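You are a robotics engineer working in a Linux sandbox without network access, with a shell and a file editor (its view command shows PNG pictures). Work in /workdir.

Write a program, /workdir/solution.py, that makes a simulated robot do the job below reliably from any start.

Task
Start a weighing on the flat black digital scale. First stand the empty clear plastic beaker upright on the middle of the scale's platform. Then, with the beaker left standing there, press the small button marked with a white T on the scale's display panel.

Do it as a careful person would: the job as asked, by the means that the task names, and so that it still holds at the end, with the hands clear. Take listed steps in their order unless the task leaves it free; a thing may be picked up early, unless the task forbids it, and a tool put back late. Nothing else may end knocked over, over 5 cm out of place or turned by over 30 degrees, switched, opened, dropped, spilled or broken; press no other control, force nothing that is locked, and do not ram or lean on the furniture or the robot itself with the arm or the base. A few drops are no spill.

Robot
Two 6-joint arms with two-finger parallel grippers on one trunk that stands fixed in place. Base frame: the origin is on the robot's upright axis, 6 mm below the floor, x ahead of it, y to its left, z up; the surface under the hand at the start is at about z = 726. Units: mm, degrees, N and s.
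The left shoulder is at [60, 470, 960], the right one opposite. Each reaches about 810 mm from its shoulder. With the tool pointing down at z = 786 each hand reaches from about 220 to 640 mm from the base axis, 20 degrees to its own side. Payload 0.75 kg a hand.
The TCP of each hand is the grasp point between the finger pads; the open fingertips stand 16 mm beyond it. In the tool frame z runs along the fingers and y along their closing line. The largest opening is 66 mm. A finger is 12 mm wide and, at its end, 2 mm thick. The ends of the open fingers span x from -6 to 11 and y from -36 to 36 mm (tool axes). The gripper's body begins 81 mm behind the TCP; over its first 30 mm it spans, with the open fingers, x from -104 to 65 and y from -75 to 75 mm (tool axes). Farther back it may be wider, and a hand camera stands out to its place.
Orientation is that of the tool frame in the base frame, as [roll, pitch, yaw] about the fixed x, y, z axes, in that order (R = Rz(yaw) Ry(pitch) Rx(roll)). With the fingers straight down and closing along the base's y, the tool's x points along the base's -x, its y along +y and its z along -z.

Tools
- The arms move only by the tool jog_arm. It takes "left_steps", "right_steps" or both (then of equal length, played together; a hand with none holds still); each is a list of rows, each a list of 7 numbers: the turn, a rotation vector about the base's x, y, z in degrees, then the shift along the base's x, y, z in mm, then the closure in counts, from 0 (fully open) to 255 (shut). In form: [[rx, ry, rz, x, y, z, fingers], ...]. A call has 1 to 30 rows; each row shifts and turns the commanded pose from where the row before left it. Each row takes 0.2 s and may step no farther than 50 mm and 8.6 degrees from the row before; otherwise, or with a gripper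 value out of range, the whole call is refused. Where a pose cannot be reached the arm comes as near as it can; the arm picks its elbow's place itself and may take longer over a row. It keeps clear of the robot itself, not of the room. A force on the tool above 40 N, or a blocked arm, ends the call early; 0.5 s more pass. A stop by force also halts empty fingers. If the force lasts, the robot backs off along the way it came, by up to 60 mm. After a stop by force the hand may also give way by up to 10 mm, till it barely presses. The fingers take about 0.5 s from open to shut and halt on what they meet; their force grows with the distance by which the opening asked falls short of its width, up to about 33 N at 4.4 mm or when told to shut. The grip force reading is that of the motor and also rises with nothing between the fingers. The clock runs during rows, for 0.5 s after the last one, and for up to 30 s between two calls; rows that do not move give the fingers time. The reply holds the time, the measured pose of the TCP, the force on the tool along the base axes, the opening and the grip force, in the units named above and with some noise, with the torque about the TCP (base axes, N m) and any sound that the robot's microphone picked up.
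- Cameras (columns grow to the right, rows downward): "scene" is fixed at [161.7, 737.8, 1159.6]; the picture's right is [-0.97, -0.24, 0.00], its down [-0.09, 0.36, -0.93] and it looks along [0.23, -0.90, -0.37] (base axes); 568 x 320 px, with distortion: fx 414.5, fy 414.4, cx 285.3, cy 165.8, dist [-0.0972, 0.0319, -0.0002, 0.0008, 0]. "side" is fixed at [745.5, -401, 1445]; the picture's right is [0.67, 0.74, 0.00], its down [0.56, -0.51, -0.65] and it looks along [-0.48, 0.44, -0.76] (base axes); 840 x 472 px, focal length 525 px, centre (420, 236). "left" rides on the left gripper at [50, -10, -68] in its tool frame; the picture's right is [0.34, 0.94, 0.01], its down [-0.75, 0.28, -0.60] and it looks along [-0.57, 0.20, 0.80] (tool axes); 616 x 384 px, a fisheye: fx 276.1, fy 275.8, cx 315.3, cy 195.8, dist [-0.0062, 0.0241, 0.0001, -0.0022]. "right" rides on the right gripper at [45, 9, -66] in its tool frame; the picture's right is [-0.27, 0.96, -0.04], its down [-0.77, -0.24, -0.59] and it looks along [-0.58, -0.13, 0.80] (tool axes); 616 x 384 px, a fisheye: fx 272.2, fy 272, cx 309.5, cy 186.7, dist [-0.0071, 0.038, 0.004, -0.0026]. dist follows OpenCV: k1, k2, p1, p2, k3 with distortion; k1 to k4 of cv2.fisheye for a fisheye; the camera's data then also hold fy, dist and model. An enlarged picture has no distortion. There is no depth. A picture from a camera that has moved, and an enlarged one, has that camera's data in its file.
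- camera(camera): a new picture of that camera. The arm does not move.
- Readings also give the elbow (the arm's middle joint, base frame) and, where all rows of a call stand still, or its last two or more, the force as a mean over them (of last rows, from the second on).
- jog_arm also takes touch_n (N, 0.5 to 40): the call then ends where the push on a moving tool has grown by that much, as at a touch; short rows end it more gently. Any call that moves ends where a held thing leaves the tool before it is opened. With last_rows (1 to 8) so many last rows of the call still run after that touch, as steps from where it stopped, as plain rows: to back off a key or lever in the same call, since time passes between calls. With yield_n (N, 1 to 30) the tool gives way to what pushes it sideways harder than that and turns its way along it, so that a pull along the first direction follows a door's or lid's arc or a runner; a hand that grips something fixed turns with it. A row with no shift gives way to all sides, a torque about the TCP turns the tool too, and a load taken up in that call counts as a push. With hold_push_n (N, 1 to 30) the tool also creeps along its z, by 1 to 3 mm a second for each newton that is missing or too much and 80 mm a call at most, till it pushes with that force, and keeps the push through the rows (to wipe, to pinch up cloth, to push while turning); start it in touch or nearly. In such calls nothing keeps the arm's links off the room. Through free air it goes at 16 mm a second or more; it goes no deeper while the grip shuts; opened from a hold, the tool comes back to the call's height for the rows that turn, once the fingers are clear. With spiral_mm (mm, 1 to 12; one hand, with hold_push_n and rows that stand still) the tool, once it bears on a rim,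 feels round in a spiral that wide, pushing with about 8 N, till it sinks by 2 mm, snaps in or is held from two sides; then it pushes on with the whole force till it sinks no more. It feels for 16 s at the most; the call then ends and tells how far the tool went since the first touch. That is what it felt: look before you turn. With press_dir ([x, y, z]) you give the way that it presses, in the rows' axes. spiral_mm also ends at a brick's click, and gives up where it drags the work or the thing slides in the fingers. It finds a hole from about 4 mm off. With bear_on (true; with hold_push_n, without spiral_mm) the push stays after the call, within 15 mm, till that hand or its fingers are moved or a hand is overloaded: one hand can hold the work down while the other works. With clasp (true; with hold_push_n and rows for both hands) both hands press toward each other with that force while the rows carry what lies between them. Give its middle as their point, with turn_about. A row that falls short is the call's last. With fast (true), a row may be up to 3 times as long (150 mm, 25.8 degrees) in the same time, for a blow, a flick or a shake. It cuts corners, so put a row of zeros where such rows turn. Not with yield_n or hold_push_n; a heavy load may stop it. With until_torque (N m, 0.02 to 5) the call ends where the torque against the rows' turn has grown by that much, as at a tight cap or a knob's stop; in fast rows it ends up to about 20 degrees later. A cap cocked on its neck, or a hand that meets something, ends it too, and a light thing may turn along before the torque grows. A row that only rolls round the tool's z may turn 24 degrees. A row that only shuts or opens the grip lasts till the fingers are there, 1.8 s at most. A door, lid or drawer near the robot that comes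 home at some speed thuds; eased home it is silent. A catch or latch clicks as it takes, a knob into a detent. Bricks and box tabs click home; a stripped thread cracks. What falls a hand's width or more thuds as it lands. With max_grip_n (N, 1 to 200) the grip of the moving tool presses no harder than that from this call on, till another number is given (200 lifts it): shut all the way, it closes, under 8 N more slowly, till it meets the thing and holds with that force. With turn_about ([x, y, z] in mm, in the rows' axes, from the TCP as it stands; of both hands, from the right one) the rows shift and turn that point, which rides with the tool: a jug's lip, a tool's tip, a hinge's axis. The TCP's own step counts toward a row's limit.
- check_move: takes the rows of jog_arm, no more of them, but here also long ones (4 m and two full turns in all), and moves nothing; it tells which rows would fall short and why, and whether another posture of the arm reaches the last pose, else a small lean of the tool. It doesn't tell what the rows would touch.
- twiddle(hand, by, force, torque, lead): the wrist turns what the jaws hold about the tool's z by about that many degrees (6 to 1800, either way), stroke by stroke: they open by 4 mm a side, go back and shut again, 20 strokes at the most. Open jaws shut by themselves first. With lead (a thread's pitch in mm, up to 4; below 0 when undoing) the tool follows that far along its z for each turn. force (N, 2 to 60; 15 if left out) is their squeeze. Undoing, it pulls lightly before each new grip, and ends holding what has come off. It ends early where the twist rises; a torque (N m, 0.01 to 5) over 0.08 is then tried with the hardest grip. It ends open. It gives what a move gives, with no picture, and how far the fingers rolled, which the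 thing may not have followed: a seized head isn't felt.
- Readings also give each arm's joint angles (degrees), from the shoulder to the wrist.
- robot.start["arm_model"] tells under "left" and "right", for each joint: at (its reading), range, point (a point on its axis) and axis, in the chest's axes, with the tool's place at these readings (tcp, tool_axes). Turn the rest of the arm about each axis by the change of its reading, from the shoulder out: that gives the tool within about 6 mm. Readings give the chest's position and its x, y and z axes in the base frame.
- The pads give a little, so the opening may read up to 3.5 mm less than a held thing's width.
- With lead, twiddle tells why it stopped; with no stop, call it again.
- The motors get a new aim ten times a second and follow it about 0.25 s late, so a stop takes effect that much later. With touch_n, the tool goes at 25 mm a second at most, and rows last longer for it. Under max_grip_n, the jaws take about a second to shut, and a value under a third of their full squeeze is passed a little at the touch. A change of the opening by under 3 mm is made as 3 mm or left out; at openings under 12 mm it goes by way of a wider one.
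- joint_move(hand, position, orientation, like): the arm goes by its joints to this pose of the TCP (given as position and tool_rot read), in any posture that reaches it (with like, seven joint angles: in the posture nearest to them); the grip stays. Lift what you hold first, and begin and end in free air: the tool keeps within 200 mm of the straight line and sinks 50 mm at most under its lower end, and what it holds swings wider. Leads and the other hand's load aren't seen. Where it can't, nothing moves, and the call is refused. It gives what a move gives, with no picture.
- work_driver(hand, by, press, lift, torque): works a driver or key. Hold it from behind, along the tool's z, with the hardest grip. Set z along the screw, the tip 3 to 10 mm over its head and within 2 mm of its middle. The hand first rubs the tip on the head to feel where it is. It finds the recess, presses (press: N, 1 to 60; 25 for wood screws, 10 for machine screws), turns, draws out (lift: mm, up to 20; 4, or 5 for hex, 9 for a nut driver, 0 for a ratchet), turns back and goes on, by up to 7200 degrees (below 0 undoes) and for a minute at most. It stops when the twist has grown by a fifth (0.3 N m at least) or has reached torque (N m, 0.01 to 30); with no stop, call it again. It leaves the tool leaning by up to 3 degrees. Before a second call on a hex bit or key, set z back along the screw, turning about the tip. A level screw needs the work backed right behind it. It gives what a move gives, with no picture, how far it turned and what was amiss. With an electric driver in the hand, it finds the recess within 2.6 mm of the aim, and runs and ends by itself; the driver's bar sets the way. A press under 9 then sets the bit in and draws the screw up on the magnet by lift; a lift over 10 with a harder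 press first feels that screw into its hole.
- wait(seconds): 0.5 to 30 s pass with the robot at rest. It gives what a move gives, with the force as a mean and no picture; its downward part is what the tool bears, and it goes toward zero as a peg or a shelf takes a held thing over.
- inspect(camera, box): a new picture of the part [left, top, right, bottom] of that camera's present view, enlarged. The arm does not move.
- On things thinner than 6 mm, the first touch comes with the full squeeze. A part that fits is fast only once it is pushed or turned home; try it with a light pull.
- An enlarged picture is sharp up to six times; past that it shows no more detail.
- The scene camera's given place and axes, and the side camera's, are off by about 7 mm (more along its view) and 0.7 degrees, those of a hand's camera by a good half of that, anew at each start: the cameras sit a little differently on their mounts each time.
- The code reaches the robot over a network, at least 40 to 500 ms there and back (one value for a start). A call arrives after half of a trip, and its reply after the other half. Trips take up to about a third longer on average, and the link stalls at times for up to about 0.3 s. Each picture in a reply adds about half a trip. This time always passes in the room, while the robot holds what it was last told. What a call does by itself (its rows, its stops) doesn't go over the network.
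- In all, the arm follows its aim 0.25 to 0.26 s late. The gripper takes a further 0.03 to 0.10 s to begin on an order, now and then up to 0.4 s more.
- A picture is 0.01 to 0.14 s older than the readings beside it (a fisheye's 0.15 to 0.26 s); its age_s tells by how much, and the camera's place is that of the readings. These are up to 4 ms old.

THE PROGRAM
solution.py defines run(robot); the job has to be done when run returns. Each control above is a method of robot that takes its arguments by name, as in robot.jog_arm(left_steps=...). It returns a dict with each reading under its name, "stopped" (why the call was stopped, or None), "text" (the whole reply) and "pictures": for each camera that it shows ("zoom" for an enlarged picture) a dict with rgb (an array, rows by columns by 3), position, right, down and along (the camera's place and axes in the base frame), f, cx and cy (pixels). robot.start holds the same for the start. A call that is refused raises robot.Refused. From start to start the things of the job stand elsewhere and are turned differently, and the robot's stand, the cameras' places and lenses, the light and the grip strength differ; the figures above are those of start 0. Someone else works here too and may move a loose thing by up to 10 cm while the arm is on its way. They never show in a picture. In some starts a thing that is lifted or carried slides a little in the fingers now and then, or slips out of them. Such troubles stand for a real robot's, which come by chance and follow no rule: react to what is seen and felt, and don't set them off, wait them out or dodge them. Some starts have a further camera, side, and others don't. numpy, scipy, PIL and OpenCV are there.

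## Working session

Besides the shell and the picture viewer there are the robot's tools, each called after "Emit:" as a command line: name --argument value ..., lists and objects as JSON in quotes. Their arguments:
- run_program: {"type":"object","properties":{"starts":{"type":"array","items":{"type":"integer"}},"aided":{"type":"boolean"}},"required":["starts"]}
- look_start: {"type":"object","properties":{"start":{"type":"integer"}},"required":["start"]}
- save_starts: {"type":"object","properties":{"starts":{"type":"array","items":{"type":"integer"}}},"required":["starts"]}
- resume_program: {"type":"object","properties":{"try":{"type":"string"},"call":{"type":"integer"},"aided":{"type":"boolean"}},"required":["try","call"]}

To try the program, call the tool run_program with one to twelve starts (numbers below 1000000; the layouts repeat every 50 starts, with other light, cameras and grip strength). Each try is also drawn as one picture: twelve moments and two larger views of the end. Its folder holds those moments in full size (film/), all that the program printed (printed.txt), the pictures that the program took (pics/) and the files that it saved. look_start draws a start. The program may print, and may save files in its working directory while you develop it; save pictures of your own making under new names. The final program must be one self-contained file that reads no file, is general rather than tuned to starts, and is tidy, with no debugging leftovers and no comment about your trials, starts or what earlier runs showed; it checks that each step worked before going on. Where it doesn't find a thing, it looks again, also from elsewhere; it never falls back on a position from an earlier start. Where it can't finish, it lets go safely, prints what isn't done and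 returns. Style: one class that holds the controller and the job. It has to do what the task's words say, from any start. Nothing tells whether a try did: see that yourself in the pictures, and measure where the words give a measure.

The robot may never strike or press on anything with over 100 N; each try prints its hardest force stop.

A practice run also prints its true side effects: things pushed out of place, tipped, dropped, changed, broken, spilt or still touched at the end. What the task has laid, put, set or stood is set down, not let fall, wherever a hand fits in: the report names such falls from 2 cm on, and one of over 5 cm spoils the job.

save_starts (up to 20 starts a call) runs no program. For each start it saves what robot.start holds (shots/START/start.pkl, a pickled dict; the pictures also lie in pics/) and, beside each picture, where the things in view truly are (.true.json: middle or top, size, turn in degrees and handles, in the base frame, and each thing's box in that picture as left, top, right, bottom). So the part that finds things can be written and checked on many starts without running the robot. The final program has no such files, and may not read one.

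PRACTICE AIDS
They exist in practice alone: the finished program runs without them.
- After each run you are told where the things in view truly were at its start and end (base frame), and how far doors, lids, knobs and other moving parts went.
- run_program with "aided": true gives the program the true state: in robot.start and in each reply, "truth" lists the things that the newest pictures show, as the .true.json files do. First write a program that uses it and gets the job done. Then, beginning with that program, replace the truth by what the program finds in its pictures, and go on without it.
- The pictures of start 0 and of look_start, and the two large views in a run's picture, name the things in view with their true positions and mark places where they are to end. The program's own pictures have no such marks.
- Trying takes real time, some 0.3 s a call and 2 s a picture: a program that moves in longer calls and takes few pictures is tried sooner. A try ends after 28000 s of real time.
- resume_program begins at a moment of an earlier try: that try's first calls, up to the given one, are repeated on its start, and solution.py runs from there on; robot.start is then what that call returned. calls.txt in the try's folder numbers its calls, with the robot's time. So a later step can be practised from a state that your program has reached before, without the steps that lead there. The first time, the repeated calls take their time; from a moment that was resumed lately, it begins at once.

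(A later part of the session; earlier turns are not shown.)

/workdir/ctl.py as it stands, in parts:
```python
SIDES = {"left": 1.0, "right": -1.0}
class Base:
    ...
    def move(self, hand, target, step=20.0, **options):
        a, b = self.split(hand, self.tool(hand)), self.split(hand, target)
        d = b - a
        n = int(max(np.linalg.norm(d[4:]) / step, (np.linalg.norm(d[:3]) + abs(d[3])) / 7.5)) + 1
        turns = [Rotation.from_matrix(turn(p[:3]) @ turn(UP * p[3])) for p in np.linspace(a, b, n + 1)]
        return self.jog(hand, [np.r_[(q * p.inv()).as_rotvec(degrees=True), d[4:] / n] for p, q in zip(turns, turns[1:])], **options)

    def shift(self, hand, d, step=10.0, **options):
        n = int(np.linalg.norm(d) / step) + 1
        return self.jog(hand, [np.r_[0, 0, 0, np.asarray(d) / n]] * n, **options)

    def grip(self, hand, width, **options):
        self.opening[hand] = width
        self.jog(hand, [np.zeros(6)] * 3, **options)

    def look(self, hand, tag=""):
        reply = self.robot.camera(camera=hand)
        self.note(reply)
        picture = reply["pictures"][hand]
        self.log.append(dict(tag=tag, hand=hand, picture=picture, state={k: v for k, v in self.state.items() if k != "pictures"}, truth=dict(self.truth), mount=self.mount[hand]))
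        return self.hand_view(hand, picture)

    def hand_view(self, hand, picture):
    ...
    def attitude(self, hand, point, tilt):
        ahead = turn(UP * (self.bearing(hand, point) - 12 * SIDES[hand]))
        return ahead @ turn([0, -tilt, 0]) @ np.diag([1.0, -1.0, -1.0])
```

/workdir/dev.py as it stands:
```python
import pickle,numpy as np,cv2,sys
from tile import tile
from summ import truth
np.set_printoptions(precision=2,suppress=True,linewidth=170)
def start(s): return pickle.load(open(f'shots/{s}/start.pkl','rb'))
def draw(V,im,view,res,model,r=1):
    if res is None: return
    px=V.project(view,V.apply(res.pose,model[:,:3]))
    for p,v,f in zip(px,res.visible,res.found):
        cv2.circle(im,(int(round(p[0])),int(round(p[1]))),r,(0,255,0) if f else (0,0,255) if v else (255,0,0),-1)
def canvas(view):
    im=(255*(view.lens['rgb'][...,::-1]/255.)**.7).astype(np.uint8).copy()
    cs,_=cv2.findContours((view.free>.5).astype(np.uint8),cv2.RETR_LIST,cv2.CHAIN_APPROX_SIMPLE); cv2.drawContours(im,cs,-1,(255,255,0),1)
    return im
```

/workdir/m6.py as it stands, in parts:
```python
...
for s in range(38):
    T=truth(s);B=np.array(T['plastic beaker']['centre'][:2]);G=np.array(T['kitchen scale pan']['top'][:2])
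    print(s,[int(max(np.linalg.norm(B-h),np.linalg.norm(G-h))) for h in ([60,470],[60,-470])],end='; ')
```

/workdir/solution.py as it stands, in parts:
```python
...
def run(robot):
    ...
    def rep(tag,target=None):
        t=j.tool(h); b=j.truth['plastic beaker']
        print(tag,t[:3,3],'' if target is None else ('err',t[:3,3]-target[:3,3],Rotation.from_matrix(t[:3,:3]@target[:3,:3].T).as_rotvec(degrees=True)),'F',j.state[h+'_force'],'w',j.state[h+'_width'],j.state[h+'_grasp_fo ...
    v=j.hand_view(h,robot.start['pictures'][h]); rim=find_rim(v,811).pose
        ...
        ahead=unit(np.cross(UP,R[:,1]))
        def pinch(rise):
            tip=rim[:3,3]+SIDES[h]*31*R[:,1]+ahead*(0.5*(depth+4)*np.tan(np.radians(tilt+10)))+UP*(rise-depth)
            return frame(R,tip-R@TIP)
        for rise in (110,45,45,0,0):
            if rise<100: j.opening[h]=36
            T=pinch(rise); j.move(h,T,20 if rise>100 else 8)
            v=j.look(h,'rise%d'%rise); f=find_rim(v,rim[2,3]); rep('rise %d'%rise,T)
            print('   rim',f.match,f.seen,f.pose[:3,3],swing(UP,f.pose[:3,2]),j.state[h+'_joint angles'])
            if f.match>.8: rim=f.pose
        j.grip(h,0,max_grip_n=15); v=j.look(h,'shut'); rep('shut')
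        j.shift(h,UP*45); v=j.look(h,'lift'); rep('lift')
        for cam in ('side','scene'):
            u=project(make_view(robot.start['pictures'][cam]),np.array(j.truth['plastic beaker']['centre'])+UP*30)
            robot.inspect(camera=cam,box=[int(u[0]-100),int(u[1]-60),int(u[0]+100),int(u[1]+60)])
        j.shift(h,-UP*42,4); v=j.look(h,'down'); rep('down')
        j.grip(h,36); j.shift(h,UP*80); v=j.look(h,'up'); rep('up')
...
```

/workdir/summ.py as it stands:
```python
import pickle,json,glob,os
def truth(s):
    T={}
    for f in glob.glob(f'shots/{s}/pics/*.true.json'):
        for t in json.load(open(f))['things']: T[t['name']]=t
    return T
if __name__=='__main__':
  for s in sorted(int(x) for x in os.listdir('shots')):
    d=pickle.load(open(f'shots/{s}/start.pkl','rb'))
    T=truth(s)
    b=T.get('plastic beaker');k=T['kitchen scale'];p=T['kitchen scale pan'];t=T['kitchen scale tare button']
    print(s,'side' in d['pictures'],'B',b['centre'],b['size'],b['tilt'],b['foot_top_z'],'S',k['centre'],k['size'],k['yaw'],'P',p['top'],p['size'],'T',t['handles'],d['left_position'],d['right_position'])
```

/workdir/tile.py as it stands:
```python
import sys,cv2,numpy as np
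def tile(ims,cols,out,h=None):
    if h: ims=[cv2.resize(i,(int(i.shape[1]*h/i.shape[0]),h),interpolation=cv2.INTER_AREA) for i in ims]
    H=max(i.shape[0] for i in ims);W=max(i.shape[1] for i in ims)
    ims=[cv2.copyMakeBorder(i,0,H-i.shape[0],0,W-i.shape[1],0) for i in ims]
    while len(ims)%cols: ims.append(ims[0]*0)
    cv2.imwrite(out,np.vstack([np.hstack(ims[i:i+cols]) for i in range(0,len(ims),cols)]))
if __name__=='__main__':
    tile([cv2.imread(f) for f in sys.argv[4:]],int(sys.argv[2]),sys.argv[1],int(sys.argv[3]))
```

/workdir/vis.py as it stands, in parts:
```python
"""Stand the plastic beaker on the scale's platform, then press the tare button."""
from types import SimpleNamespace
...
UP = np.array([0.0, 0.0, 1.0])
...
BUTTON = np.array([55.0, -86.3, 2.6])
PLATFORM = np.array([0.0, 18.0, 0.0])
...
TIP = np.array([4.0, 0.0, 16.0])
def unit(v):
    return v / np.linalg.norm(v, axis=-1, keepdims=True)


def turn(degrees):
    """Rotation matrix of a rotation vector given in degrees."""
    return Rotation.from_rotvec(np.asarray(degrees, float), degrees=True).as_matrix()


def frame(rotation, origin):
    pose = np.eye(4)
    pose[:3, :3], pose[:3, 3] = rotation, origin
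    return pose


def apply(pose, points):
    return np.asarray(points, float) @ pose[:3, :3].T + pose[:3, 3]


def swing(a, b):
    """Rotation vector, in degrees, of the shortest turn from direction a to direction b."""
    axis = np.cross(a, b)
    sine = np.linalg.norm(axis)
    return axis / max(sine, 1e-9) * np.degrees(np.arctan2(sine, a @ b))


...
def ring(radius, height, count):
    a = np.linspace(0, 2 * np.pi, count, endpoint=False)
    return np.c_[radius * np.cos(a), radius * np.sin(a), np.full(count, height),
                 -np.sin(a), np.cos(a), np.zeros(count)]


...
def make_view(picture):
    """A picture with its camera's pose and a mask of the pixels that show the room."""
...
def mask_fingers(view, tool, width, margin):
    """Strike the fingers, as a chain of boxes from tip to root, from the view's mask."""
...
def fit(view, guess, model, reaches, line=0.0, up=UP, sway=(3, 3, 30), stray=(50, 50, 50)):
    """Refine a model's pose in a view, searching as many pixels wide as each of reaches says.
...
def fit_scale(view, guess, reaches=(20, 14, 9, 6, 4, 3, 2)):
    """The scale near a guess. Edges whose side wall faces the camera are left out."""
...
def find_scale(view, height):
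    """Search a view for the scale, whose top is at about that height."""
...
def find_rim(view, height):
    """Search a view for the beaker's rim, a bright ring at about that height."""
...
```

View /workdir/pics/t.png

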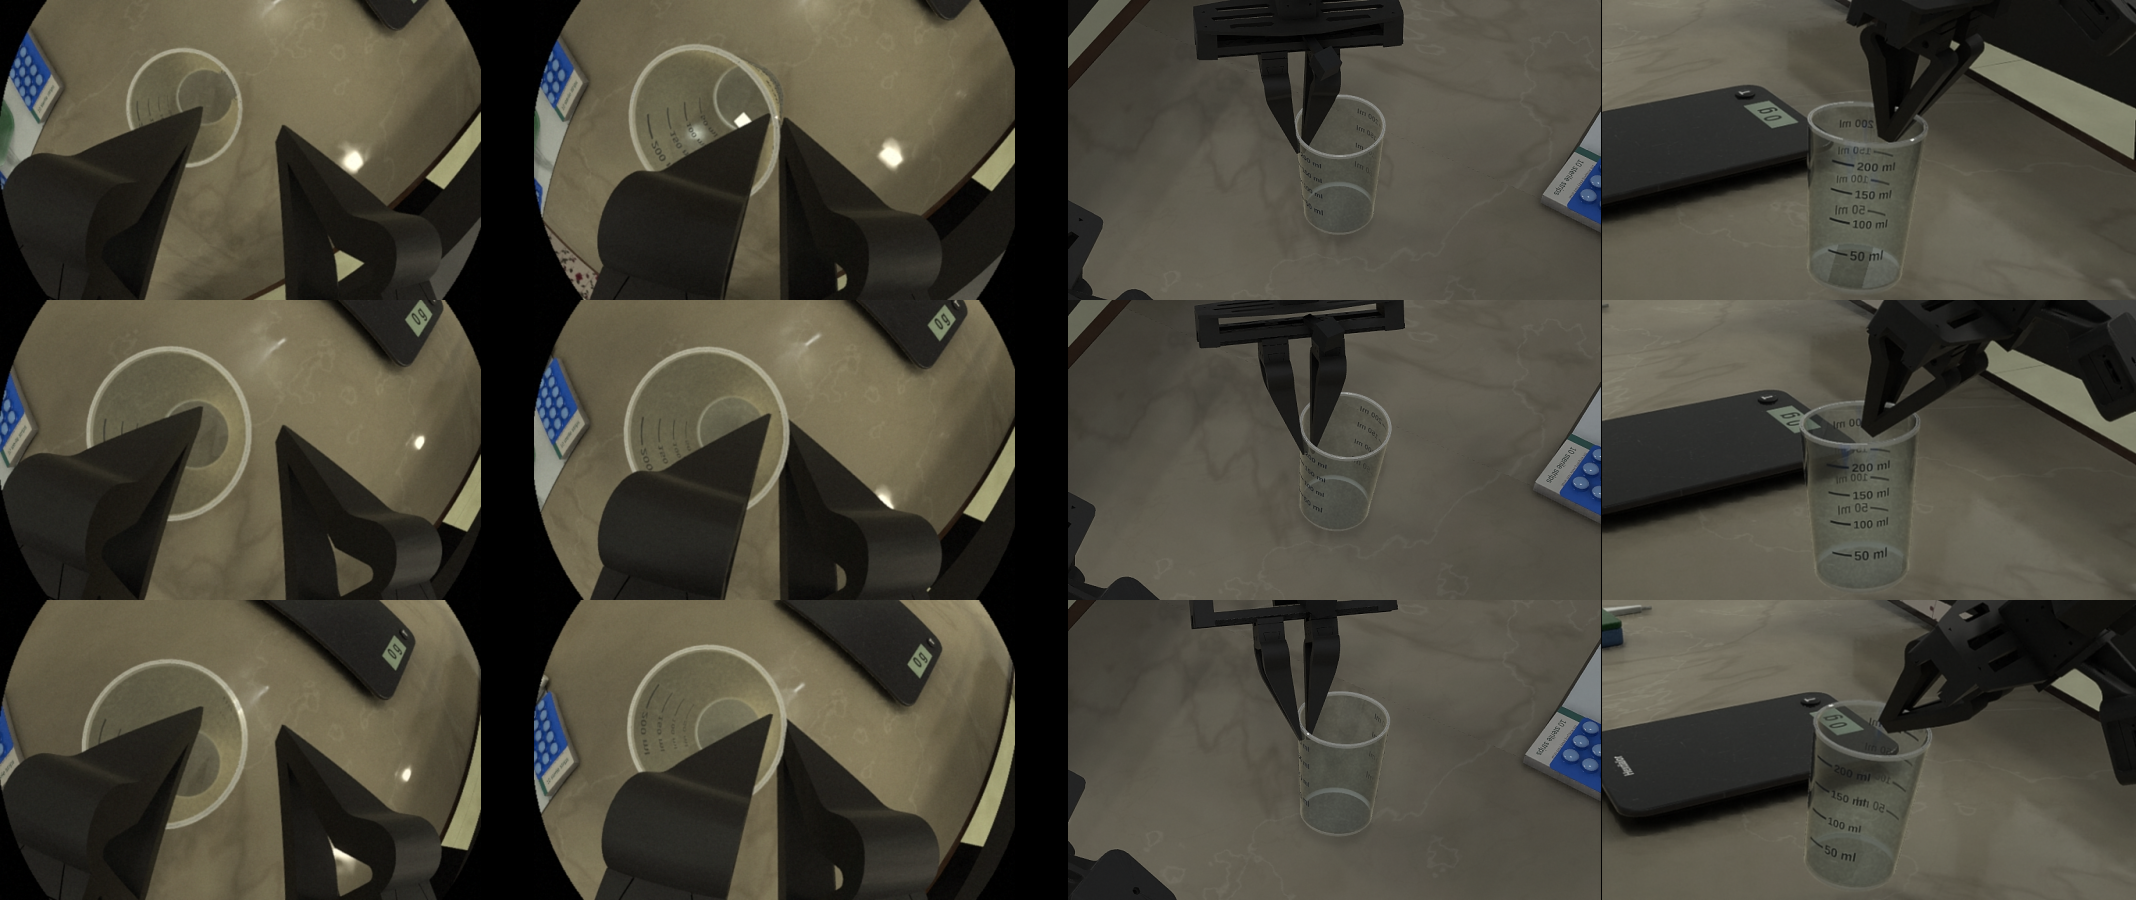

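```bash
cd /workdir; cat > m7.py <<'E'
from dev import *
from vis import *
import vis as V
log=pickle.load(open('runs/004_start2/log.pkl','rb'))
for e in log:
    h=e['hand'];st=e['state'];v=make_view(e['picture'])
    tool=frame(Rotation.from_euler('xyz',st[h+'_tool_rot'],degrees=True).as_matrix(),st[h+'_position'])
    v.pose=tool@e['mount']@np.linalg.inv(tool)@v.pose; mask_fingers(v,tool,st[h+'_width'],4)
    if e['tag'] not in('rise45','rise0','up'): continue
    r=find_rim(v,812)
    g=r.pose@frame(np.eye(3),[0,0,-89])
    f=fit(v,g,ring(26.5,0,60),(14,10,6,4,3,2),line=2.0,sway=(1,1,1))
    eye=v.pose[:3,3]; k=(eye[2]-g[2,3])/(eye[2]-f.pose[2,3]); c=eye+(f.pose[:3,3]-eye)*k
    print(e['tag'],'%.2f %.2f radius %.1f'%(f.match,f.seen,26.5*k),swing(UP,unit(r.pose[:3,3]-c)),swing(UP,r.pose[:3,2]))
E
python3 m7.py
cat > e2.py <<'E'


def run(robot):
    import pickle
    np.set_printoptions(precision=1,suppress=True,linewidth=170)
    j=Base(robot); h='right'
    def rep(tag,target=None):
        t=j.tool(h); b=j.truth['plastic beaker']
        extra={k:v for k,v in j.state.items() if not k.startswith(('left','right','chest','text','truth','pictures','time')) and v}
        print(tag,t[:3,3],'' if target is None else t[:3,3]-target[:3,3],'F',j.state.get(h+'_mean force',j.state[h+'_force']),'w',j.state[h+'_width'],j.state[h+'_grasp_force'],'B',b['centre'],b['tilt'],b['foot_top_z'][0],'T',j.truth['kitchen scale tare button']['now'],extra)
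    def go(T,step=20,n=4):
        for _ in range(n):
            j.move(h,T,step)
            if np.linalg.norm(j.tool(h)[:3,3]-T[:3,3])<2: break
    v=j.hand_view('left',robot.start['pictures']['left']); rim=find_rim(v,811).pose
    j.hand_view(h,robot.start['pictures'][h])
    T=j.tool('left'); T[:3,3]=[350,350,1000]; j.move('left',T,30)
    try:
        S=np.array(j.truth['kitchen scale']['centre']); R=j.attitude(h,S,35); ahead=unit(np.cross(UP,R[:,1]))
        go(frame(R,S+UP*230-40*ahead)); v=j.look(h,'scale'); f=find_scale(v,738); sc=f.pose
        print('scale',f.match,f.seen,f.display,sc[:3,3],swing(UP,sc[:3,2]))
        tilt,depth=35,15
        R=j.attitude(h,rim[:3,3],tilt)
        ahead=unit(np.cross(UP,R[:,1]))
        def pinch(rise):
            tip=rim[:3,3]+SIDES[h]*31*R[:,1]+ahead*(0.5*(depth+4)*np.tan(np.radians(tilt+10)))+UP*(rise-depth)
            return frame(R,tip-R@TIP)
        for rise in (110,45,0,0):
            if rise<100: j.opening[h]=36
            T=pinch(rise); go(T,20 if rise>100 else 8)
            v=j.look(h,'rise%d'%rise); f=find_rim(v,rim[2,3]); rep('rise %d'%rise,T)
            print('   rim',f.match,f.seen,f.pose[:3,3],swing(UP,f.pose[:3,2]),j.state[h+'_joint angles'])
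            if f.match>.8: rim=f.pose
        j.grip(h,0,max_grip_n=20); rep('shut')
        held=np.linalg.inv(j.tool(h))@rim
        T=j.tool(h); T[2,3]+=38; go(T,8); v=j.look(h,'lift'); rep('lift',T)
        for k in range(2):
            G=apply(sc,PLATFORM); R=j.attitude(h,G,35); T=frame(R,G+UP*111-R@held[:3,3]); go(T,12); v=j.look(h,'over'); rep('over',T)
            f=fit_scale(v,sc); sc=f.pose; print('scale',f.match,f.seen,f.display,sc[:3,3],swing(UP,sc[:3,2]))
        for k in range(11):
            j.shift(h,-UP*4,3); rep('down')
        v=j.look(h,'down')
        for w in (14,24,36): j.grip(h,w); rep('open')
        for k in range(3): j.shift(h,UP*20); rep('up')
        j.shift(h,UP*60)
        j.opening[h]=66
        for rise in (130,50,15,15):
            B=apply(sc,BUTTON); R=j.attitude(h,B,12); T=frame(R,B+UP*rise-R@[2,0,16]); go(T); v=j.look(h,'button'); rep('hover',T)
            f=fit_scale(v,sc); sc=f.pose; print('scale',f.match,f.seen,f.display,apply(sc,BUTTON),swing(UP,sc[:3,2]))
        j.grip(h,0); v=j.look(h,'button')
        for k in range(9):
            j.shift(h,-UP*4,3); rep('press')
        v=j.look(h,'pressed')
        j.shift(h,UP*80); j.grip(h,66); v=j.look(h,'after')
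    finally:
        pickle.dump(j.log,open('log.pkl','wb'))
E
cat vis.py ctl.py e2.py > solution.py
```

```text
rise45 0.60 0.48 radius 27.2 [-2.48  2.64  0.  ] [-1.36  1.66  0.  ]
rise45 0.73 0.60 radius 27.1 [-2.24  2.54  0.  ] [-1.32  1.91  0.  ]
rise0 0.74 0.57 radius 26.9 [-2.19  2.43  0.  ] [-1.61  2.39  0.  ]
rise0 0.74 0.57 radius 27.0 [-2.22  2.46  0.  ] [-1.55  2.35  0.  ]
up 0.67 0.67 radius 27.1 [-2.28  2.68  0.  ] [-0.93  1.32  0.  ]
rise45 0.39 0.20 radius 30.9 [-0.85  5.11  0.  ] [-0.96  1.39  0.  ]
rise45 0.69 0.42 radius 27.1 [-2.09  2.43  0.  ] [-1.34  1.41  0.  ]
rise0 0.70 0.47 radius 27.0 [-2.16  2.3   0.  ] [-2.13  1.71  0.  ]
rise0 0.82 0.53 radius 27.0 [-2.09  2.22  0.  ] [-1.94  1.88  0.  ]
up 0.58 0.42 radius 27.2 [-2.09  2.48  0.  ] [-0.99  0.59  0.  ]
rise45 0.59 0.28 radius 32.7 [ 1.1   0.49 -0.  ] [ 0.01  0.1  -0.  ]
rise45 0.41 0.18 radius 27.4 [-2.7   1.09  0.  ] [-2.24  0.9   0.  ]
rise0 0.48 0.20 radius 27.2 [-2.71  0.92  0.  ] [-2.92  1.    0.  ]
rise0 0.75 0.35 radius 27.2 [-2.65  0.89  0.  ] [-2.94  1.1   0.  ]
up 0.62 0.35 radius 24.6 [-4.12  1.83  0.  ] [-1.99  0.94  0.  ]
```

Emit:
run_program --starts '[1]' --aided true

```text
start 1: the program ran to its end; ended at 100 s after 84 calls; force stops 1, the hardest at 40 N; side effects: none; picture: runs/005_start1/film.png
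truly, at the start (base frame, mm): plastic beaker middle [408.0, 63.0, 759.0], turned 73.0 degrees; kitchen scale pan top [467.0, -161.0, 731.0], turned -79.0 degrees; kitchen scale tare button middle [375.0, -234.0, 732.0], slid to -0.0 (shut 0.0, open 2.0); kitchen scale middle [449.0, -164.0, 722.0], turned -79.0 degrees; tablet strip middle [543.0, 251.0, 726.0], turned -97.0 degrees; plaster pack middle [532.0, 252.0, 718.0], turned -97.0 degrees; sponge middle [474.0, -610.0, 727.0]
truly, at the end (base frame, mm): plastic beaker middle [476.0, -145.0, 777.0], turned 52.0 degrees; kitchen scale pan top [467.0, -161.0, 731.0], turned -79.0 degrees; kitchen scale tare button middle [375.0, -234.0, 732.0], slid to -0.0 (shut 0.0, open 2.0); kitchen scale middle [449.0, -164.0, 722.0], turned -79.0 degrees; tablet strip middle [543.0, 251.0, 726.0], turned -97.0 degrees; plaster pack middle [532.0, 252.0, 718.0], turned -97.0 degrees; antiseptic bottle middle [621.0, 378.0, 728.0], turned -2.0 degrees; bottle cap middle [622.0, 421.0, 728.0], turned -2.0 degrees; sponge middle [474.0, -610.0, 727.0]; tablet strip middle [593.0, 495.0, 715.0], turned 2.0 degrees; short tablet strip middle [643.0, 434.0, 732.0], turned 88.0 degrees; first-aid box middle [703.0, 374.0, 750.0], turned -92.0 degrees; ointment tube middle [675.0, 242.0, 719.0], turned 4.0 degrees
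truly, parts that move: kitchen scale tare button slides from 0 (shut) to 2 (open) mm: -0 at the start, -0 to 2 on the way, -0 at the end
p [ 443.3 -146.4  829. ]  F [1.0, 0.9, -7.7] w 35.7 0.1 B [476.0, -145.0, 777.0] 0 731.0 T -0.0 {}
up [ 442.7 -146.1  847.7]  F [-4.1, -0.6, -10.2] w 35.7 0.0 B [476.0, -145.0, 777.0] 0 731.0 T -0.0 {}
hover [ 373.8 -240.3  878.9] [-1.2  0.4 -1. ] F [-3.9, -2.2, 1.3] w 65.7 0.0 B [476.0, -145.0, 777.0] 0 731.0 T -0.0 {}
scale 0.990990990990991 0.6470588235294118 1.0 [ 378.7 -228.3  734.5] [ 0.6 -0.8  0. ]
hover [ 376.3 -232.   801.1] [1.1 0.3 1.4] F [1.7, 0.9, 5.8] w 65.7 0.1 B [476.0, -145.0, 777.0] 0 731.0 T -0.0 {}
scale 1.0 0.6294117647058823 1.0 [ 376.9 -230.   731.2] [ 0.9 -1.2  0. ]
hover [ 374.1 -233.2  762. ] [0.7 0.8 0.6] F [5.1, 2.1, 5.4] w 65.7 0.0 B [476.0, -145.0, 777.0] 0 731.0 T -0.0 {}
scale 0.9897959183673469 0.5705882352941176 1.0 [ 375.9 -231.8  731.6] [ 0.9 -1.3  0. ]
hover [ 370.4 -237.8  759.2] [-2.  -2.  -2.6] F [-3.3, -2.6, -3.0] w 65.7 0.0 B [476.0, -145.0, 777.0] 0 731.0 T -0.0 {}
scale 0.9795918367346939 0.5647058823529412 1.0 [ 376.2 -231.2  734.4] [ 1.  -1.4  0. ]
press [ 372.8 -236.1  759.8]  F [-2.6, -2.1, 1.6] w 0.0 0.1 B [476.0, -145.0, 777.0] 0 731.0 T -0.0 {}
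press [ 374.3 -235.1  759.3]  F [-2.6, -3.4, 6.3] w 0.0 0.2 B [476.0, -145.0, 777.0] 0 731.0 T -0.0 {}
press [ 374.2 -235.2  756.2]  F [-3.3, -2.8, 6.7] w 0.0 0.1 B [476.0, -145.0, 777.0] 0 731.0 T -0.0 {}
press [ 373.8 -235.   752. ]  F [-5.3, -2.4, 6.2] w 0.0 0.0 B [476.0, -145.0, 777.0] 0 731.0 T -0.0 {}
press [ 373.9 -235.4  748.5]  F [-6.7, -4.7, 9.7] w 0.0 0.0 B [476.0, -145.0, 777.0] 0 731.0 T 2.0 {'heard': 'click'}
press [ 374.2 -235.5  748. ]  F [-9.2, -7.0, 20.9] w 0.0 0.1 B [476.0, -145.0, 777.0] 0 731.0 T 2.0 {}
press [ 374.4 -235.3  747.9]  F [-10.1, -9.0, 29.0] w 0.0 0.0 B [476.0, -145.0, 777.0] 0 731.0 T 2.0 {}
press [ 375.8 -234.3  747.7]  F [-12.5, -10.8, 35.4] w 0.0 0.0 B [476.0, -145.0, 777.0] 0 731.0 T 2.0 {}
STOP stopped in row 2 (right hand): the force on the tool passed its limit at 40 N (the readings are from after the stop); the commanded pose is now the measured one
press [ 375.5 -234.   748.6]  F [-1.0, -0.1, 4.7] w 0.0 0.0 B [476.0, -145.0, 777.0] 0 731.0 T 2.0 {'stopped': 'stopped in row 2 (right hand): the force on the tool passed its limit at 40 N (the readings are from after the stop); the commanded pose is now the measured one', 'stops so far': '1, the hardest at 40 N', 'stopped in row 2 (right hand)': 'the force on the tool passed its limit at 40 N (the readings are from after the stop); the commanded pose is now the measured one'}
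```

```bash
cd /workdir; head -33 runs/005_start1/printed.txt | cut -c1-170; P=runs/005_start1/pics; L=($(ls $P/0*_right.png)); echo ${#L[@]}; python3 tile.py pics/t.png 3 384 ${L[1]} ${L[6]} ${L[8]} ${L[9]} ${L[10]} ${L[13]} ${L[14]} ${L[15]} ${L[16]}
```

```text
mount left [-4.7  0.9  7.3]
mount right [ 4.8  3.  -9.6]
scale 1.0 0.9117647058823529 1.0 [ 456.4 -161.7  733.4] [ 0.1 -1.3  0. ]
rise 110 [381.   62.9 912. ] [ 0.3  0.2 -0.4] F [-11.2, -19.5, -2.3] w 65.9 0.1 B [408.0, 63.0, 759.0] 0 713.0 T -0.0 {}
   rim 1.0 0.7888888888888889 [407.9  70.7 809.2] [ 0.1 -0.1  0. ] [56.9, 35.8, 0.0, 72.3, 10.4, 37.8, 162.4]
rise 45 [378.4  80.1 849.8] [ 0.4  0.6 -0.2] F [-7.4, -14.8, 3.4] w 35.9 0.1 B [408.0, 63.0, 759.0] 0 713.0 T -0.0 {}
   rim 1.0 0.6444444444444445 [406.8  67.9 808.2] [ 0.  -0.3  0. ] [58.2, 43.3, 0.0, 71.3, 10.9, 31.2, 162.4]
rise 0 [376.6  77.8 803. ] [-0.3  1.1 -1. ] F [0.7, 4.6, 3.9] w 35.9 0.1 B [408.0, 63.0, 759.0] 0 713.0 T -0.0 {}
   rim 1.0 0.6888888888888889 [405.8  65.8 806.8] [-0.2 -0.7  0. ] [58.1, 47.4, 0.0, 73.2, 13.7, 25.4, 159.2]
rise 0 [374.7  72.7 796.8] [-1.3 -1.9 -5.8] F [-4.2, -5.3, -5.2] w 35.9 0.1 B [408.0, 62.0, 759.0] 1 713.0 T -0.0 {}
   rim 1.0 0.7 [406.   64.  808.5] [ 0.4 -0.6  0. ] [58.0, 47.3, 0.0, 74.4, 14.1, 25.0, 158.8]
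shut [375.1  73.  798.4]  F [1.3, 2.01, -2.43] w 6.7 21.0 B [404.0, 61.0, 760.0] 3 712.0 T -0.0 {}
lift [374.9  72.9 837.9] [-0.2 -0.1  1.5] F [11.8, 21.1, -4.9] w 5.9 18.3 B [404.0, 64.0, 797.0] 6 746.0 T -0.0 {}
over [ 446.2 -141.8  831.4] [-1.6 -2.1 -3.2] F [-4.6, -5.0, 3.4] w 5.9 17.7 B [469.0, -156.0, 790.0] 6 739.0 T -0.0 {}
scale 1.0 0.38235294117647056 0.0 [ 452. -166.  733.] [ 0.1 -1.2  0. ]
over [ 443.2 -146.3  831.7] [-0.2 -2.5 -2.4] F [1.6, 2.7, -9.0] w 5.9 18.6 B [467.0, -159.0, 790.0] 6 739.0 T -0.0 {}
scale 0.9558823529411765 0.38235294117647056 0.0 [ 452.8 -166.3  734.1] [ 0.2 -1.4  0. ]
down [ 443.1 -145.8  831.9]  F [-1.6, 0.4, -4.2] w 5.9 18.3 B [466.0, -159.0, 790.0] 7 739.0 T -0.0 {}
down [ 443.9 -145.   832.8]  F [-1.0, 0.7, -0.3] w 5.9 18.4 B [468.0, -157.0, 791.0] 7 740.0 T -0.0 {}
down [ 445.9 -143.8  834.2]  F [0.7, 0.6, 2.3] w 5.9 18.5 B [470.0, -156.0, 793.0] 7 741.0 T -0.0 {}
down [ 447.2 -142.8  835.5]  F [-0.1, -0.5, 4.8] w 5.9 18.3 B [471.0, -154.0, 794.0] 8 743.0 T -0.0 {}
down [ 447.6 -142.4  832.3]  F [1.3, 0.4, 6.0] w 5.9 18.4 B [472.0, -153.0, 791.0] 8 739.0 T -0.0 {}
down [ 448.2 -141.8  829.6]  F [4.5, 0.1, 4.5] w 5.9 18.1 B [472.0, -152.0, 789.0] 8 737.0 T -0.0 {}
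down [ 448.3 -141.7  825. ]  F [2.8, 0.8, 5.3] w 5.9 17.9 B [473.0, -152.0, 784.0] 9 732.0 T -0.0 {}
down [ 448.6 -141.8  821.4]  F [3.2, 0.9, 4.0] w 5.9 17.8 B [473.0, -151.0, 781.0] 9 729.0 T -0.0 {}
down [ 449.2 -141.2  820.9]  F [-5.7, -4.6, 9.4] w 5.9 18.2 B [474.0, -150.0, 780.0] 9 728.0 T -0.0 {}
down [ 451.3 -140.1  820.1]  F [0.0, -1.7, 7.7] w 5.9 17.9 B [477.0, -149.0, 781.0] 9 728.0 T -0.0 {}
down [ 451.8 -138.8  819.5]  F [-2.2, -3.7, 11.5] w 5.9 18.1 B [478.0, -147.0, 781.0] 10 729.0 T -0.0 {}
open [ 452.1 -137.7  820.6]  F [2.67, 1.41, -0.57] w 13.9 0.0 B [480.0, -142.0, 779.0] 5 730.0 T -0.0 {}
open [ 451.9 -138.7  820.5]  F [1.39, 0.08, -0.83] w 23.7 0.1 B [477.0, -144.0, 777.0] 0 731.0 T -0.0 {}
open [ 452.1 -137.8  820.9]  F [2.23, 0.84, 0.27] w 35.7 0.0 B [477.0, -144.0, 777.0] 0 731.0 T -0.0 {}
up [ 446.  -144.3  814. ]  F [7.1, 5.7, -8.0] w 35.7 0.0 B [473.0, -152.0, 781.0] 10 728.0 T -0.0 {}
up [ 443.3 -146.4  829. ]  F [1.0, 0.9, -7.7] w 35.7 0.1 B [476.0, -145.0, 777.0] 0 731.0 T -0.0 {}
16
```

View /workdir/pics/t.png

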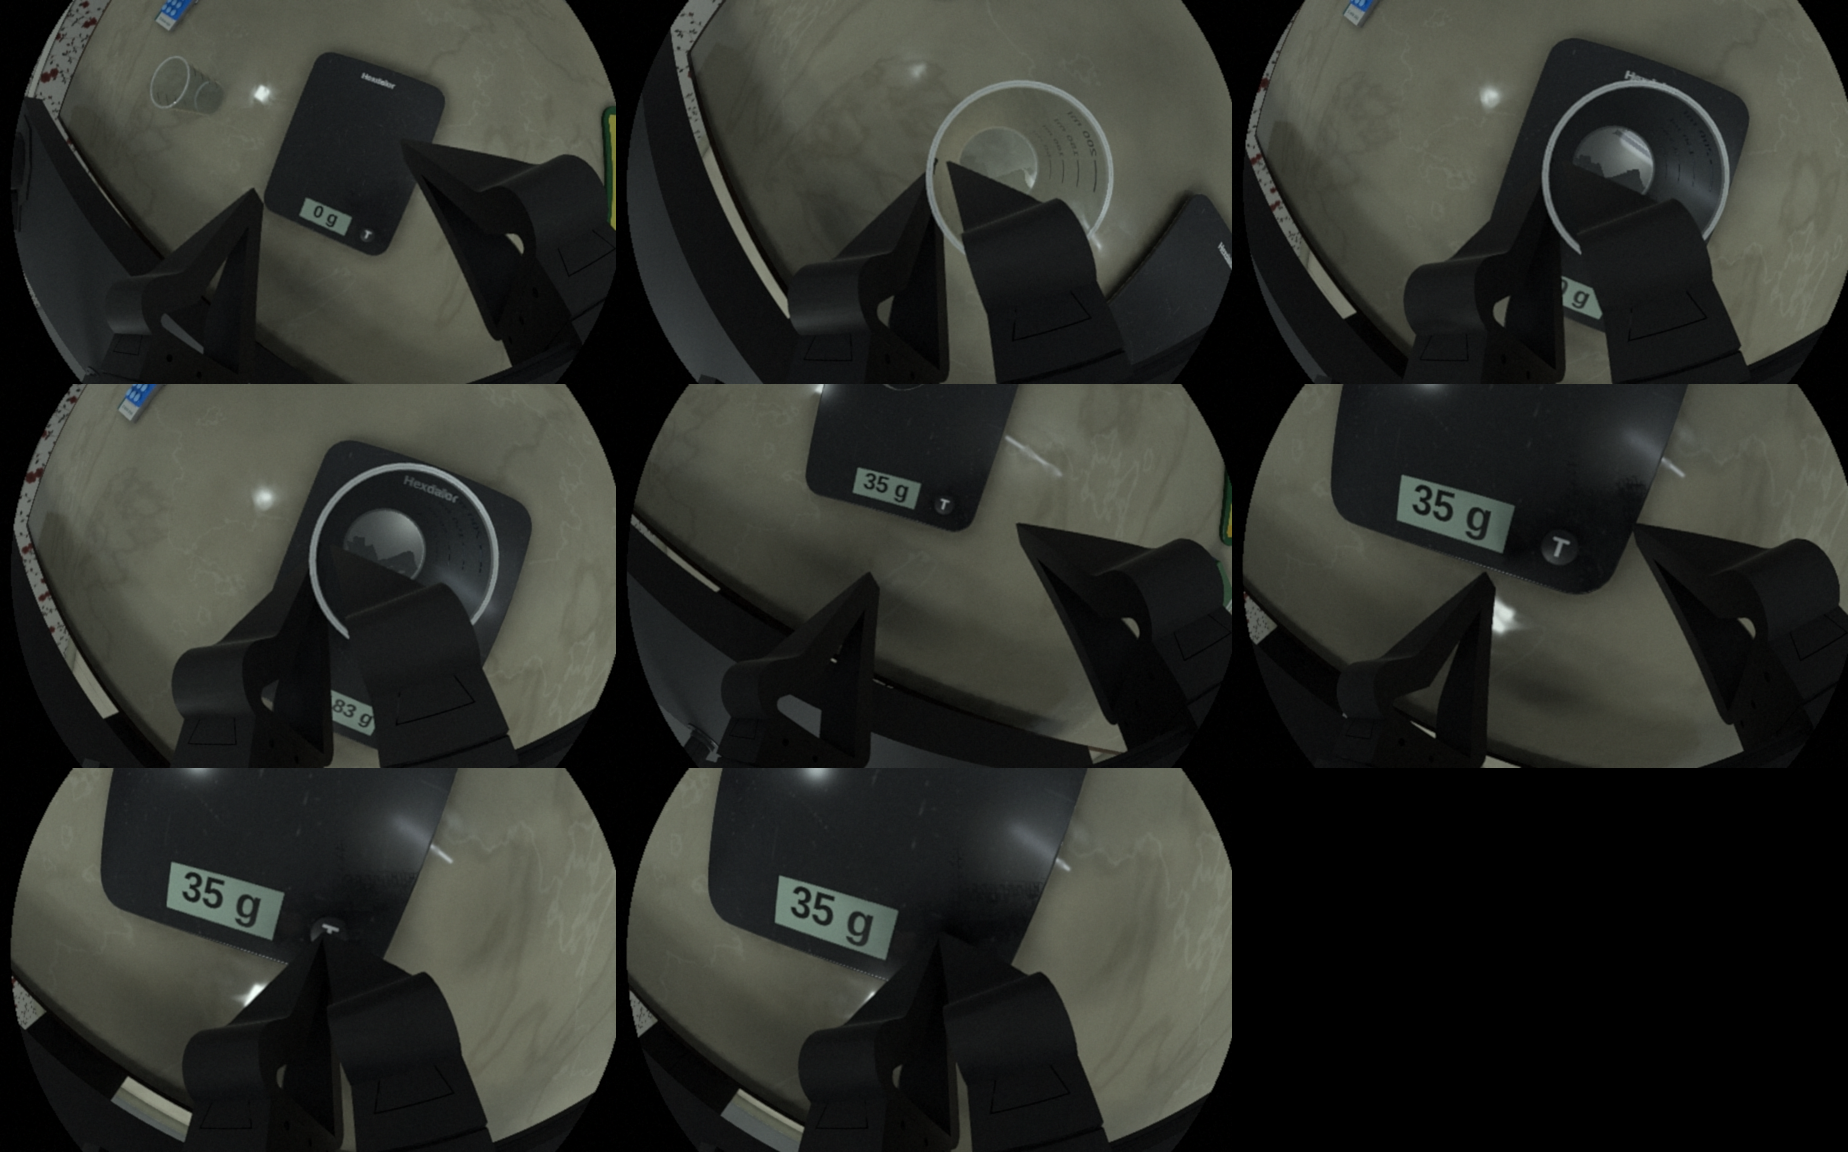

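```bash
cd /workdir; python3 - <<'E'
from dev import *
log=pickle.load(open('runs/005_start1/log.pkl','rb'))
print([e['tag'] for e in log]); cv2.imwrite('pics/t.png',log[-1]['picture']['rgb'][...,::-1])
E
cat > e3.py <<'E'


def run(robot):
    import pickle
    j=Base(robot); L=[]
    oj=j.jog
    def jog(hand,rows,**o):
        r=oj(hand,rows,**o); L.append((hand,np.array(rows),{k:v for k,v in j.state.items() if k not in('pictures','truth')})); return r
    j.jog=jog
    for h,pts in (('left',[(430,180,900),(500,-20,900)]),('right',[(400,-170,900),(450,80,900)])):
        o='right' if h=='left' else 'left'
        T=j.tool(o); T[:3,3]=[400,-SIDES[h]*380,1000]; T[:3,:3]=j.attitude(o,T[:3,3],15); j.move(o,T,30)
        for p in pts:
            p=np.array(p,float); T=frame(j.attitude(h,p,35),p); j.move(h,T); j.move(h,T)
            j.shift(h,UP*40); j.grip(h,66)
            for k in range(10): j.shift(h,-UP*4)
            j.grip(h,66);j.grip(h,66)
            for k in range(10): j.shift(h,UP*4)
            for ax in range(3):
                for sg in (1,-1,-1,1): j.shift(h,np.eye(3)[ax]*25*sg)
            for ax in range(3):
                for sg in (1,-1,-1,1): j.jog(h,[np.r_[np.eye(3)[ax]*2*sg,0,0,0]]*2)
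    pickle.dump(({k:v for k,v in robot.start.items() if k!='pictures'},L),open('jl.pkl','wb'))
E
cat vis.py ctl.py e3.py > solution.py
```

```text
['scale', 'rise110', 'rise45', 'rise0', 'rise0', 'lift', 'over', 'over', 'down', 'button', 'button', 'button', 'button', 'button', 'pressed', 'after']
```

View /workdir/pics/t.png

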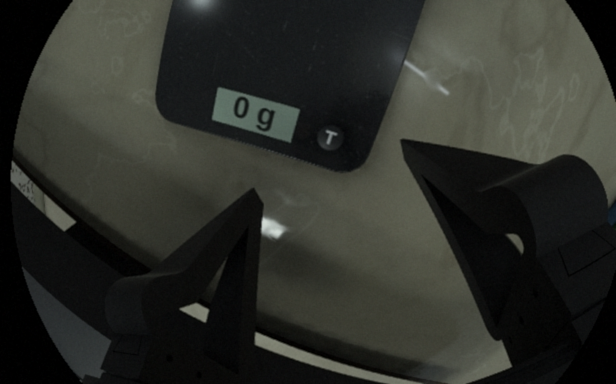

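Emit:
run_program --starts '[1,2,3]' --aided true

```text
start 1: the program ran to its end; ended at 224 s after 202 calls; force stops 0; side effects: none; picture: runs/006_start1/film.png
truly, at the start (base frame, mm): plastic beaker middle [408.0, 63.0, 759.0], turned 73.0 degrees; kitchen scale pan top [467.0, -161.0, 731.0], turned -79.0 degrees; kitchen scale tare button middle [375.0, -234.0, 732.0], slid to -0.0 (shut 0.0, open 2.0); kitchen scale middle [449.0, -164.0, 722.0], turned -79.0 degrees; tablet strip middle [543.0, 251.0, 726.0], turned -97.0 degrees; plaster pack middle [532.0, 252.0, 718.0], turned -97.0 degrees; sponge middle [474.0, -610.0, 727.0]
truly, at the end (base frame, mm): plastic beaker middle [408.0, 63.0, 759.0], turned 73.0 degrees; kitchen scale pan top [467.0, -161.0, 731.0], turned -79.0 degrees; kitchen scale tare button middle [375.0, -234.0, 732.0], slid to -0.0 (shut 0.0, open 2.0); tablet strip middle [543.0, 251.0, 726.0], turned -97.0 degrees; plaster pack middle [532.0, 252.0, 718.0], turned -97.0 degrees; kitchen scale middle [449.0, -164.0, 722.0], turned -79.0 degrees; tube cap middle [677.0, 203.0, 724.0], turned 4.0 degrees; ointment tube middle [675.0, 242.0, 719.0], turned 4.0 degrees; antiseptic bottle middle [621.0, 378.0, 728.0], turned -2.0 degrees; bottle cap middle [622.0, 421.0, 728.0], turned -2.0 degrees; tablet strip middle [593.0, 495.0, 715.0], turned 2.0 degrees; short tablet strip middle [643.0, 434.0, 732.0], turned 88.0 degrees; crepe bandage middle [727.0, 250.0, 735.0]; cut tablet strip middle [655.0, 406.0, 718.0], turned -92.0 degrees; vitamin strip middle [680.0, 362.0, 719.0], turned -91.0 degrees; tape spool middle [654.0, 515.0, 726.0], turned 88.0 degrees
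truly, parts that move: kitchen scale tare button slides from 0 (shut) to 2 (open) mm: -0 at the start, -0 to -0 on the way, -0 at the end

start 2: the program ran to its end; ended at 254 s after 202 calls; force stops 0; side effects: none; picture: runs/006_start2/film.png
truly, at the start (base frame, mm): plastic beaker middle [445.0, 125.0, 765.0], turned 158.0 degrees; kitchen scale pan top [490.0, -150.0, 737.0], turned -89.0 degrees; kitchen scale tare button middle [387.0, -207.0, 738.0], slid to -0.0 (shut 0.0, open 2.0); kitchen scale middle [472.0, -150.0, 728.0], turned -89.0 degrees; sponge middle [513.0, -584.0, 733.0]
truly, at the end (base frame, mm): plastic beaker middle [445.0, 125.0, 765.0], turned 158.0 degrees; kitchen scale pan top [490.0, -150.0, 737.0], turned -89.0 degrees; kitchen scale tare button middle [387.0, -207.0, 738.0], slid to -0.0 (shut 0.0, open 2.0); kitchen scale middle [472.0, -150.0, 728.0], turned -89.0 degrees; plaster pack middle [643.0, 257.0, 725.0], turned -97.0 degrees; tablet strip middle [654.0, 255.0, 733.0], turned -97.0 degrees; tube cap middle [724.0, 223.0, 730.0], turned 3.0 degrees; antiseptic bottle middle [672.0, 399.0, 735.0], turned -3.0 degrees; ointment tube middle [722.0, 262.0, 725.0], turned 3.0 degrees; bottle cap middle [674.0, 442.0, 734.0], turned -3.0 degrees; tablet strip middle [647.0, 516.0, 722.0], turned 1.0 degrees; short tablet strip middle [695.0, 455.0, 738.0], turned 86.0 degrees; cut tablet strip middle [706.0, 426.0, 725.0], turned -93.0 degrees; crepe bandage middle [774.0, 269.0, 741.0]; first-aid box middle [753.0, 393.0, 756.0], turned -93.0 degrees; tape spool middle [708.0, 536.0, 732.0], turned -93.0 degrees
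truly, parts that move: kitchen scale tare button slides from 0 (shut) to 2 (open) mm: -0 at the start, -0 to -0 on the way, -0 at the end

start 3: the program ran to its end; ended at 248 s after 202 calls; force stops 0; side effects: none; picture: runs/006_start3/film.png
truly, at the start (base frame, mm): plastic beaker middle [468.0, 249.0, 769.0], turned -143.0 degrees; kitchen scale pan top [525.0, -49.0, 741.0], turned -104.0 degrees; kitchen scale tare button middle [411.0, -78.0, 742.0], slid to -0.0 (shut 0.0, open 2.0); kitchen scale middle [508.0, -45.0, 732.0], turned -104.0 degrees
truly, at the end (base frame, mm): plastic beaker middle [468.0, 249.0, 769.0], turned -143.0 degrees; kitchen scale pan top [525.0, -49.0, 741.0], turned -104.0 degrees; kitchen scale tare button middle [411.0, -78.0, 742.0], slid to -0.0 (shut 0.0, open 2.0); kitchen scale middle [508.0, -45.0, 732.0], turned -104.0 degrees; tablet strip middle [694.0, 311.0, 736.0], turned -147.0 degrees; plaster pack middle [689.0, 321.0, 728.0], turned -147.0 degrees; antiseptic bottle middle [679.0, 499.0, 738.0], turned 1.0 degrees; bottle cap middle [679.0, 542.0, 738.0], turned 1.0 degrees; tube cap middle [742.0, 327.0, 734.0], turned 6.0 degrees; ointment tube middle [738.0, 366.0, 729.0], turned 6.0 degrees; short tablet strip middle [699.0, 557.0, 742.0], turned 90.0 degrees; tablet strip middle [647.0, 615.0, 725.0], turned 4.0 degrees; cut tablet strip middle [711.0, 529.0, 728.0], turned -89.0 degrees
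truly, parts that move: kitchen scale tare button slides from 0 (shut) to 2 (open) mm: -0 at the start, -0 to -0 on the way, -0 at the end; thermometer button slides from 0 (shut) to 1 (open) mm: -0 at the start, -0 to -0 on the way, -0 at the end
```

```bash
cd /workdir; cat > m8.py <<'E'
from dev import *
from vis import *
J=[0,1,3,4,5,6]
def fk(m,q):
    T=np.eye(4); ax=[];pt=[]
    for i,a in zip(J,q):
        w=unit(np.array(m['axis'][i]));p=np.array(m['point'][i]); ax.append(T[:3,:3]@w); pt.append(apply(T,p))
        R=turn(w*(a-m['at'][i])); T=T@frame(R,p-R@p)
    u,_,vt=np.linalg.svd(np.array(m['tool_axes']).T)
    T=T@frame(u@vt,m['tcp']); ax=np.array(ax)
    Jm=np.vstack([ax.T,np.radians(np.cross(ax,T[:3,3]-pt)).T])
    T[2,3]+=960.1; T[0,3]-=.1
    return T,Jm
def diff(A,B): return np.r_[Rotation.from_matrix(A[:3,:3]@B[:3,:3].T).as_rotvec(degrees=True),A[:3,3]-B[:3,3]]
def ik(m,T,q):
    for _ in range(8):
        A,Jm=fk(m,q); q=q+np.linalg.solve(Jm,diff(T,A))
    return q
def tool(st,h): return frame(Rotation.from_euler('xyz',st[h+'_tool_rot'],degrees=True).as_matrix(),st[h+'_position'])
if __name__=='__main__':
  ims=[]
  for s in (1,2,3):
    st,L=pickle.load(open(f'runs/006_start{s}/jl.pkl','rb'))
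    cmd={h:tool(st,h) for h in ('left','right')}; D=[];E=[];Q=[]
    for h,rows,r in L:
        for row in rows: cmd[h]=frame(turn(row[:3])@cmd[h][:3,:3],cmd[h][:3,3]+row[3:])
        m=st['arm_model'][h]; q=np.array(r[h+'_joint angles'])[J]
        E.append(diff(fk(m,q)[0],tool(r,h))); qc=ik(m,cmd[h],q); D.append(qc-q); Q.append(q)
    D=np.array(D); Q=np.array(Q); print(s,np.abs(E).max(0),np.percentile(D,[5,50,95],axis=0))
    im=np.full((6*110,1900,3),255,np.uint8)
    for k in range(6):
        y0=55+110*k
        for g in (-1,0,1): cv2.line(im,(0,y0+g*30),(1900,y0+g*30),(200,200,200) if g else (0,0,0))
        for i in range(1,len(D)):
            dq=Q[i,k]-Q[i-1,k]
            cv2.line(im,(9*i-9,int(y0-30*D[i-1,k])),(9*i,int(y0-30*D[i,k])),(160,160,160))
            cv2.circle(im,(9*i,int(y0-30*D[i,k])),3,(0,0,255) if dq>.15 else (255,0,0) if dq<-.15 else (0,160,0),-1)
    ims.append(im)
  tile(ims[:2],1,'pics/t.png')
E
python3 m8.py
```

```text
1 [0.13 0.13 0.13 1.02 0.71 0.85] [[-0.84 -3.26  0.47  1.54 -3.63 -8.48]
 [-0.32 -1.09  1.78  3.43 -2.66 -3.22]
 [-0.01  0.94  3.56  8.15 -1.75 -1.43]]
2 [0.15 0.17 0.16 0.87 0.58 1.19] [[-0.77 -2.82  0.46  1.3  -3.34 -8.25]
 [-0.37 -0.9   1.45  3.08 -2.47 -2.95]
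 [-0.08  1.    3.17  7.92 -1.74 -1.33]]
3 [0.13 0.14 0.14 0.84 0.65 0.97] [[-0.76 -2.92 -0.01  1.68 -2.41 -6.96]
 [-0.36 -0.78  0.85  2.8  -1.83 -2.57]
 [-0.12  1.03  1.73  6.59 -1.23 -1.38]]
```

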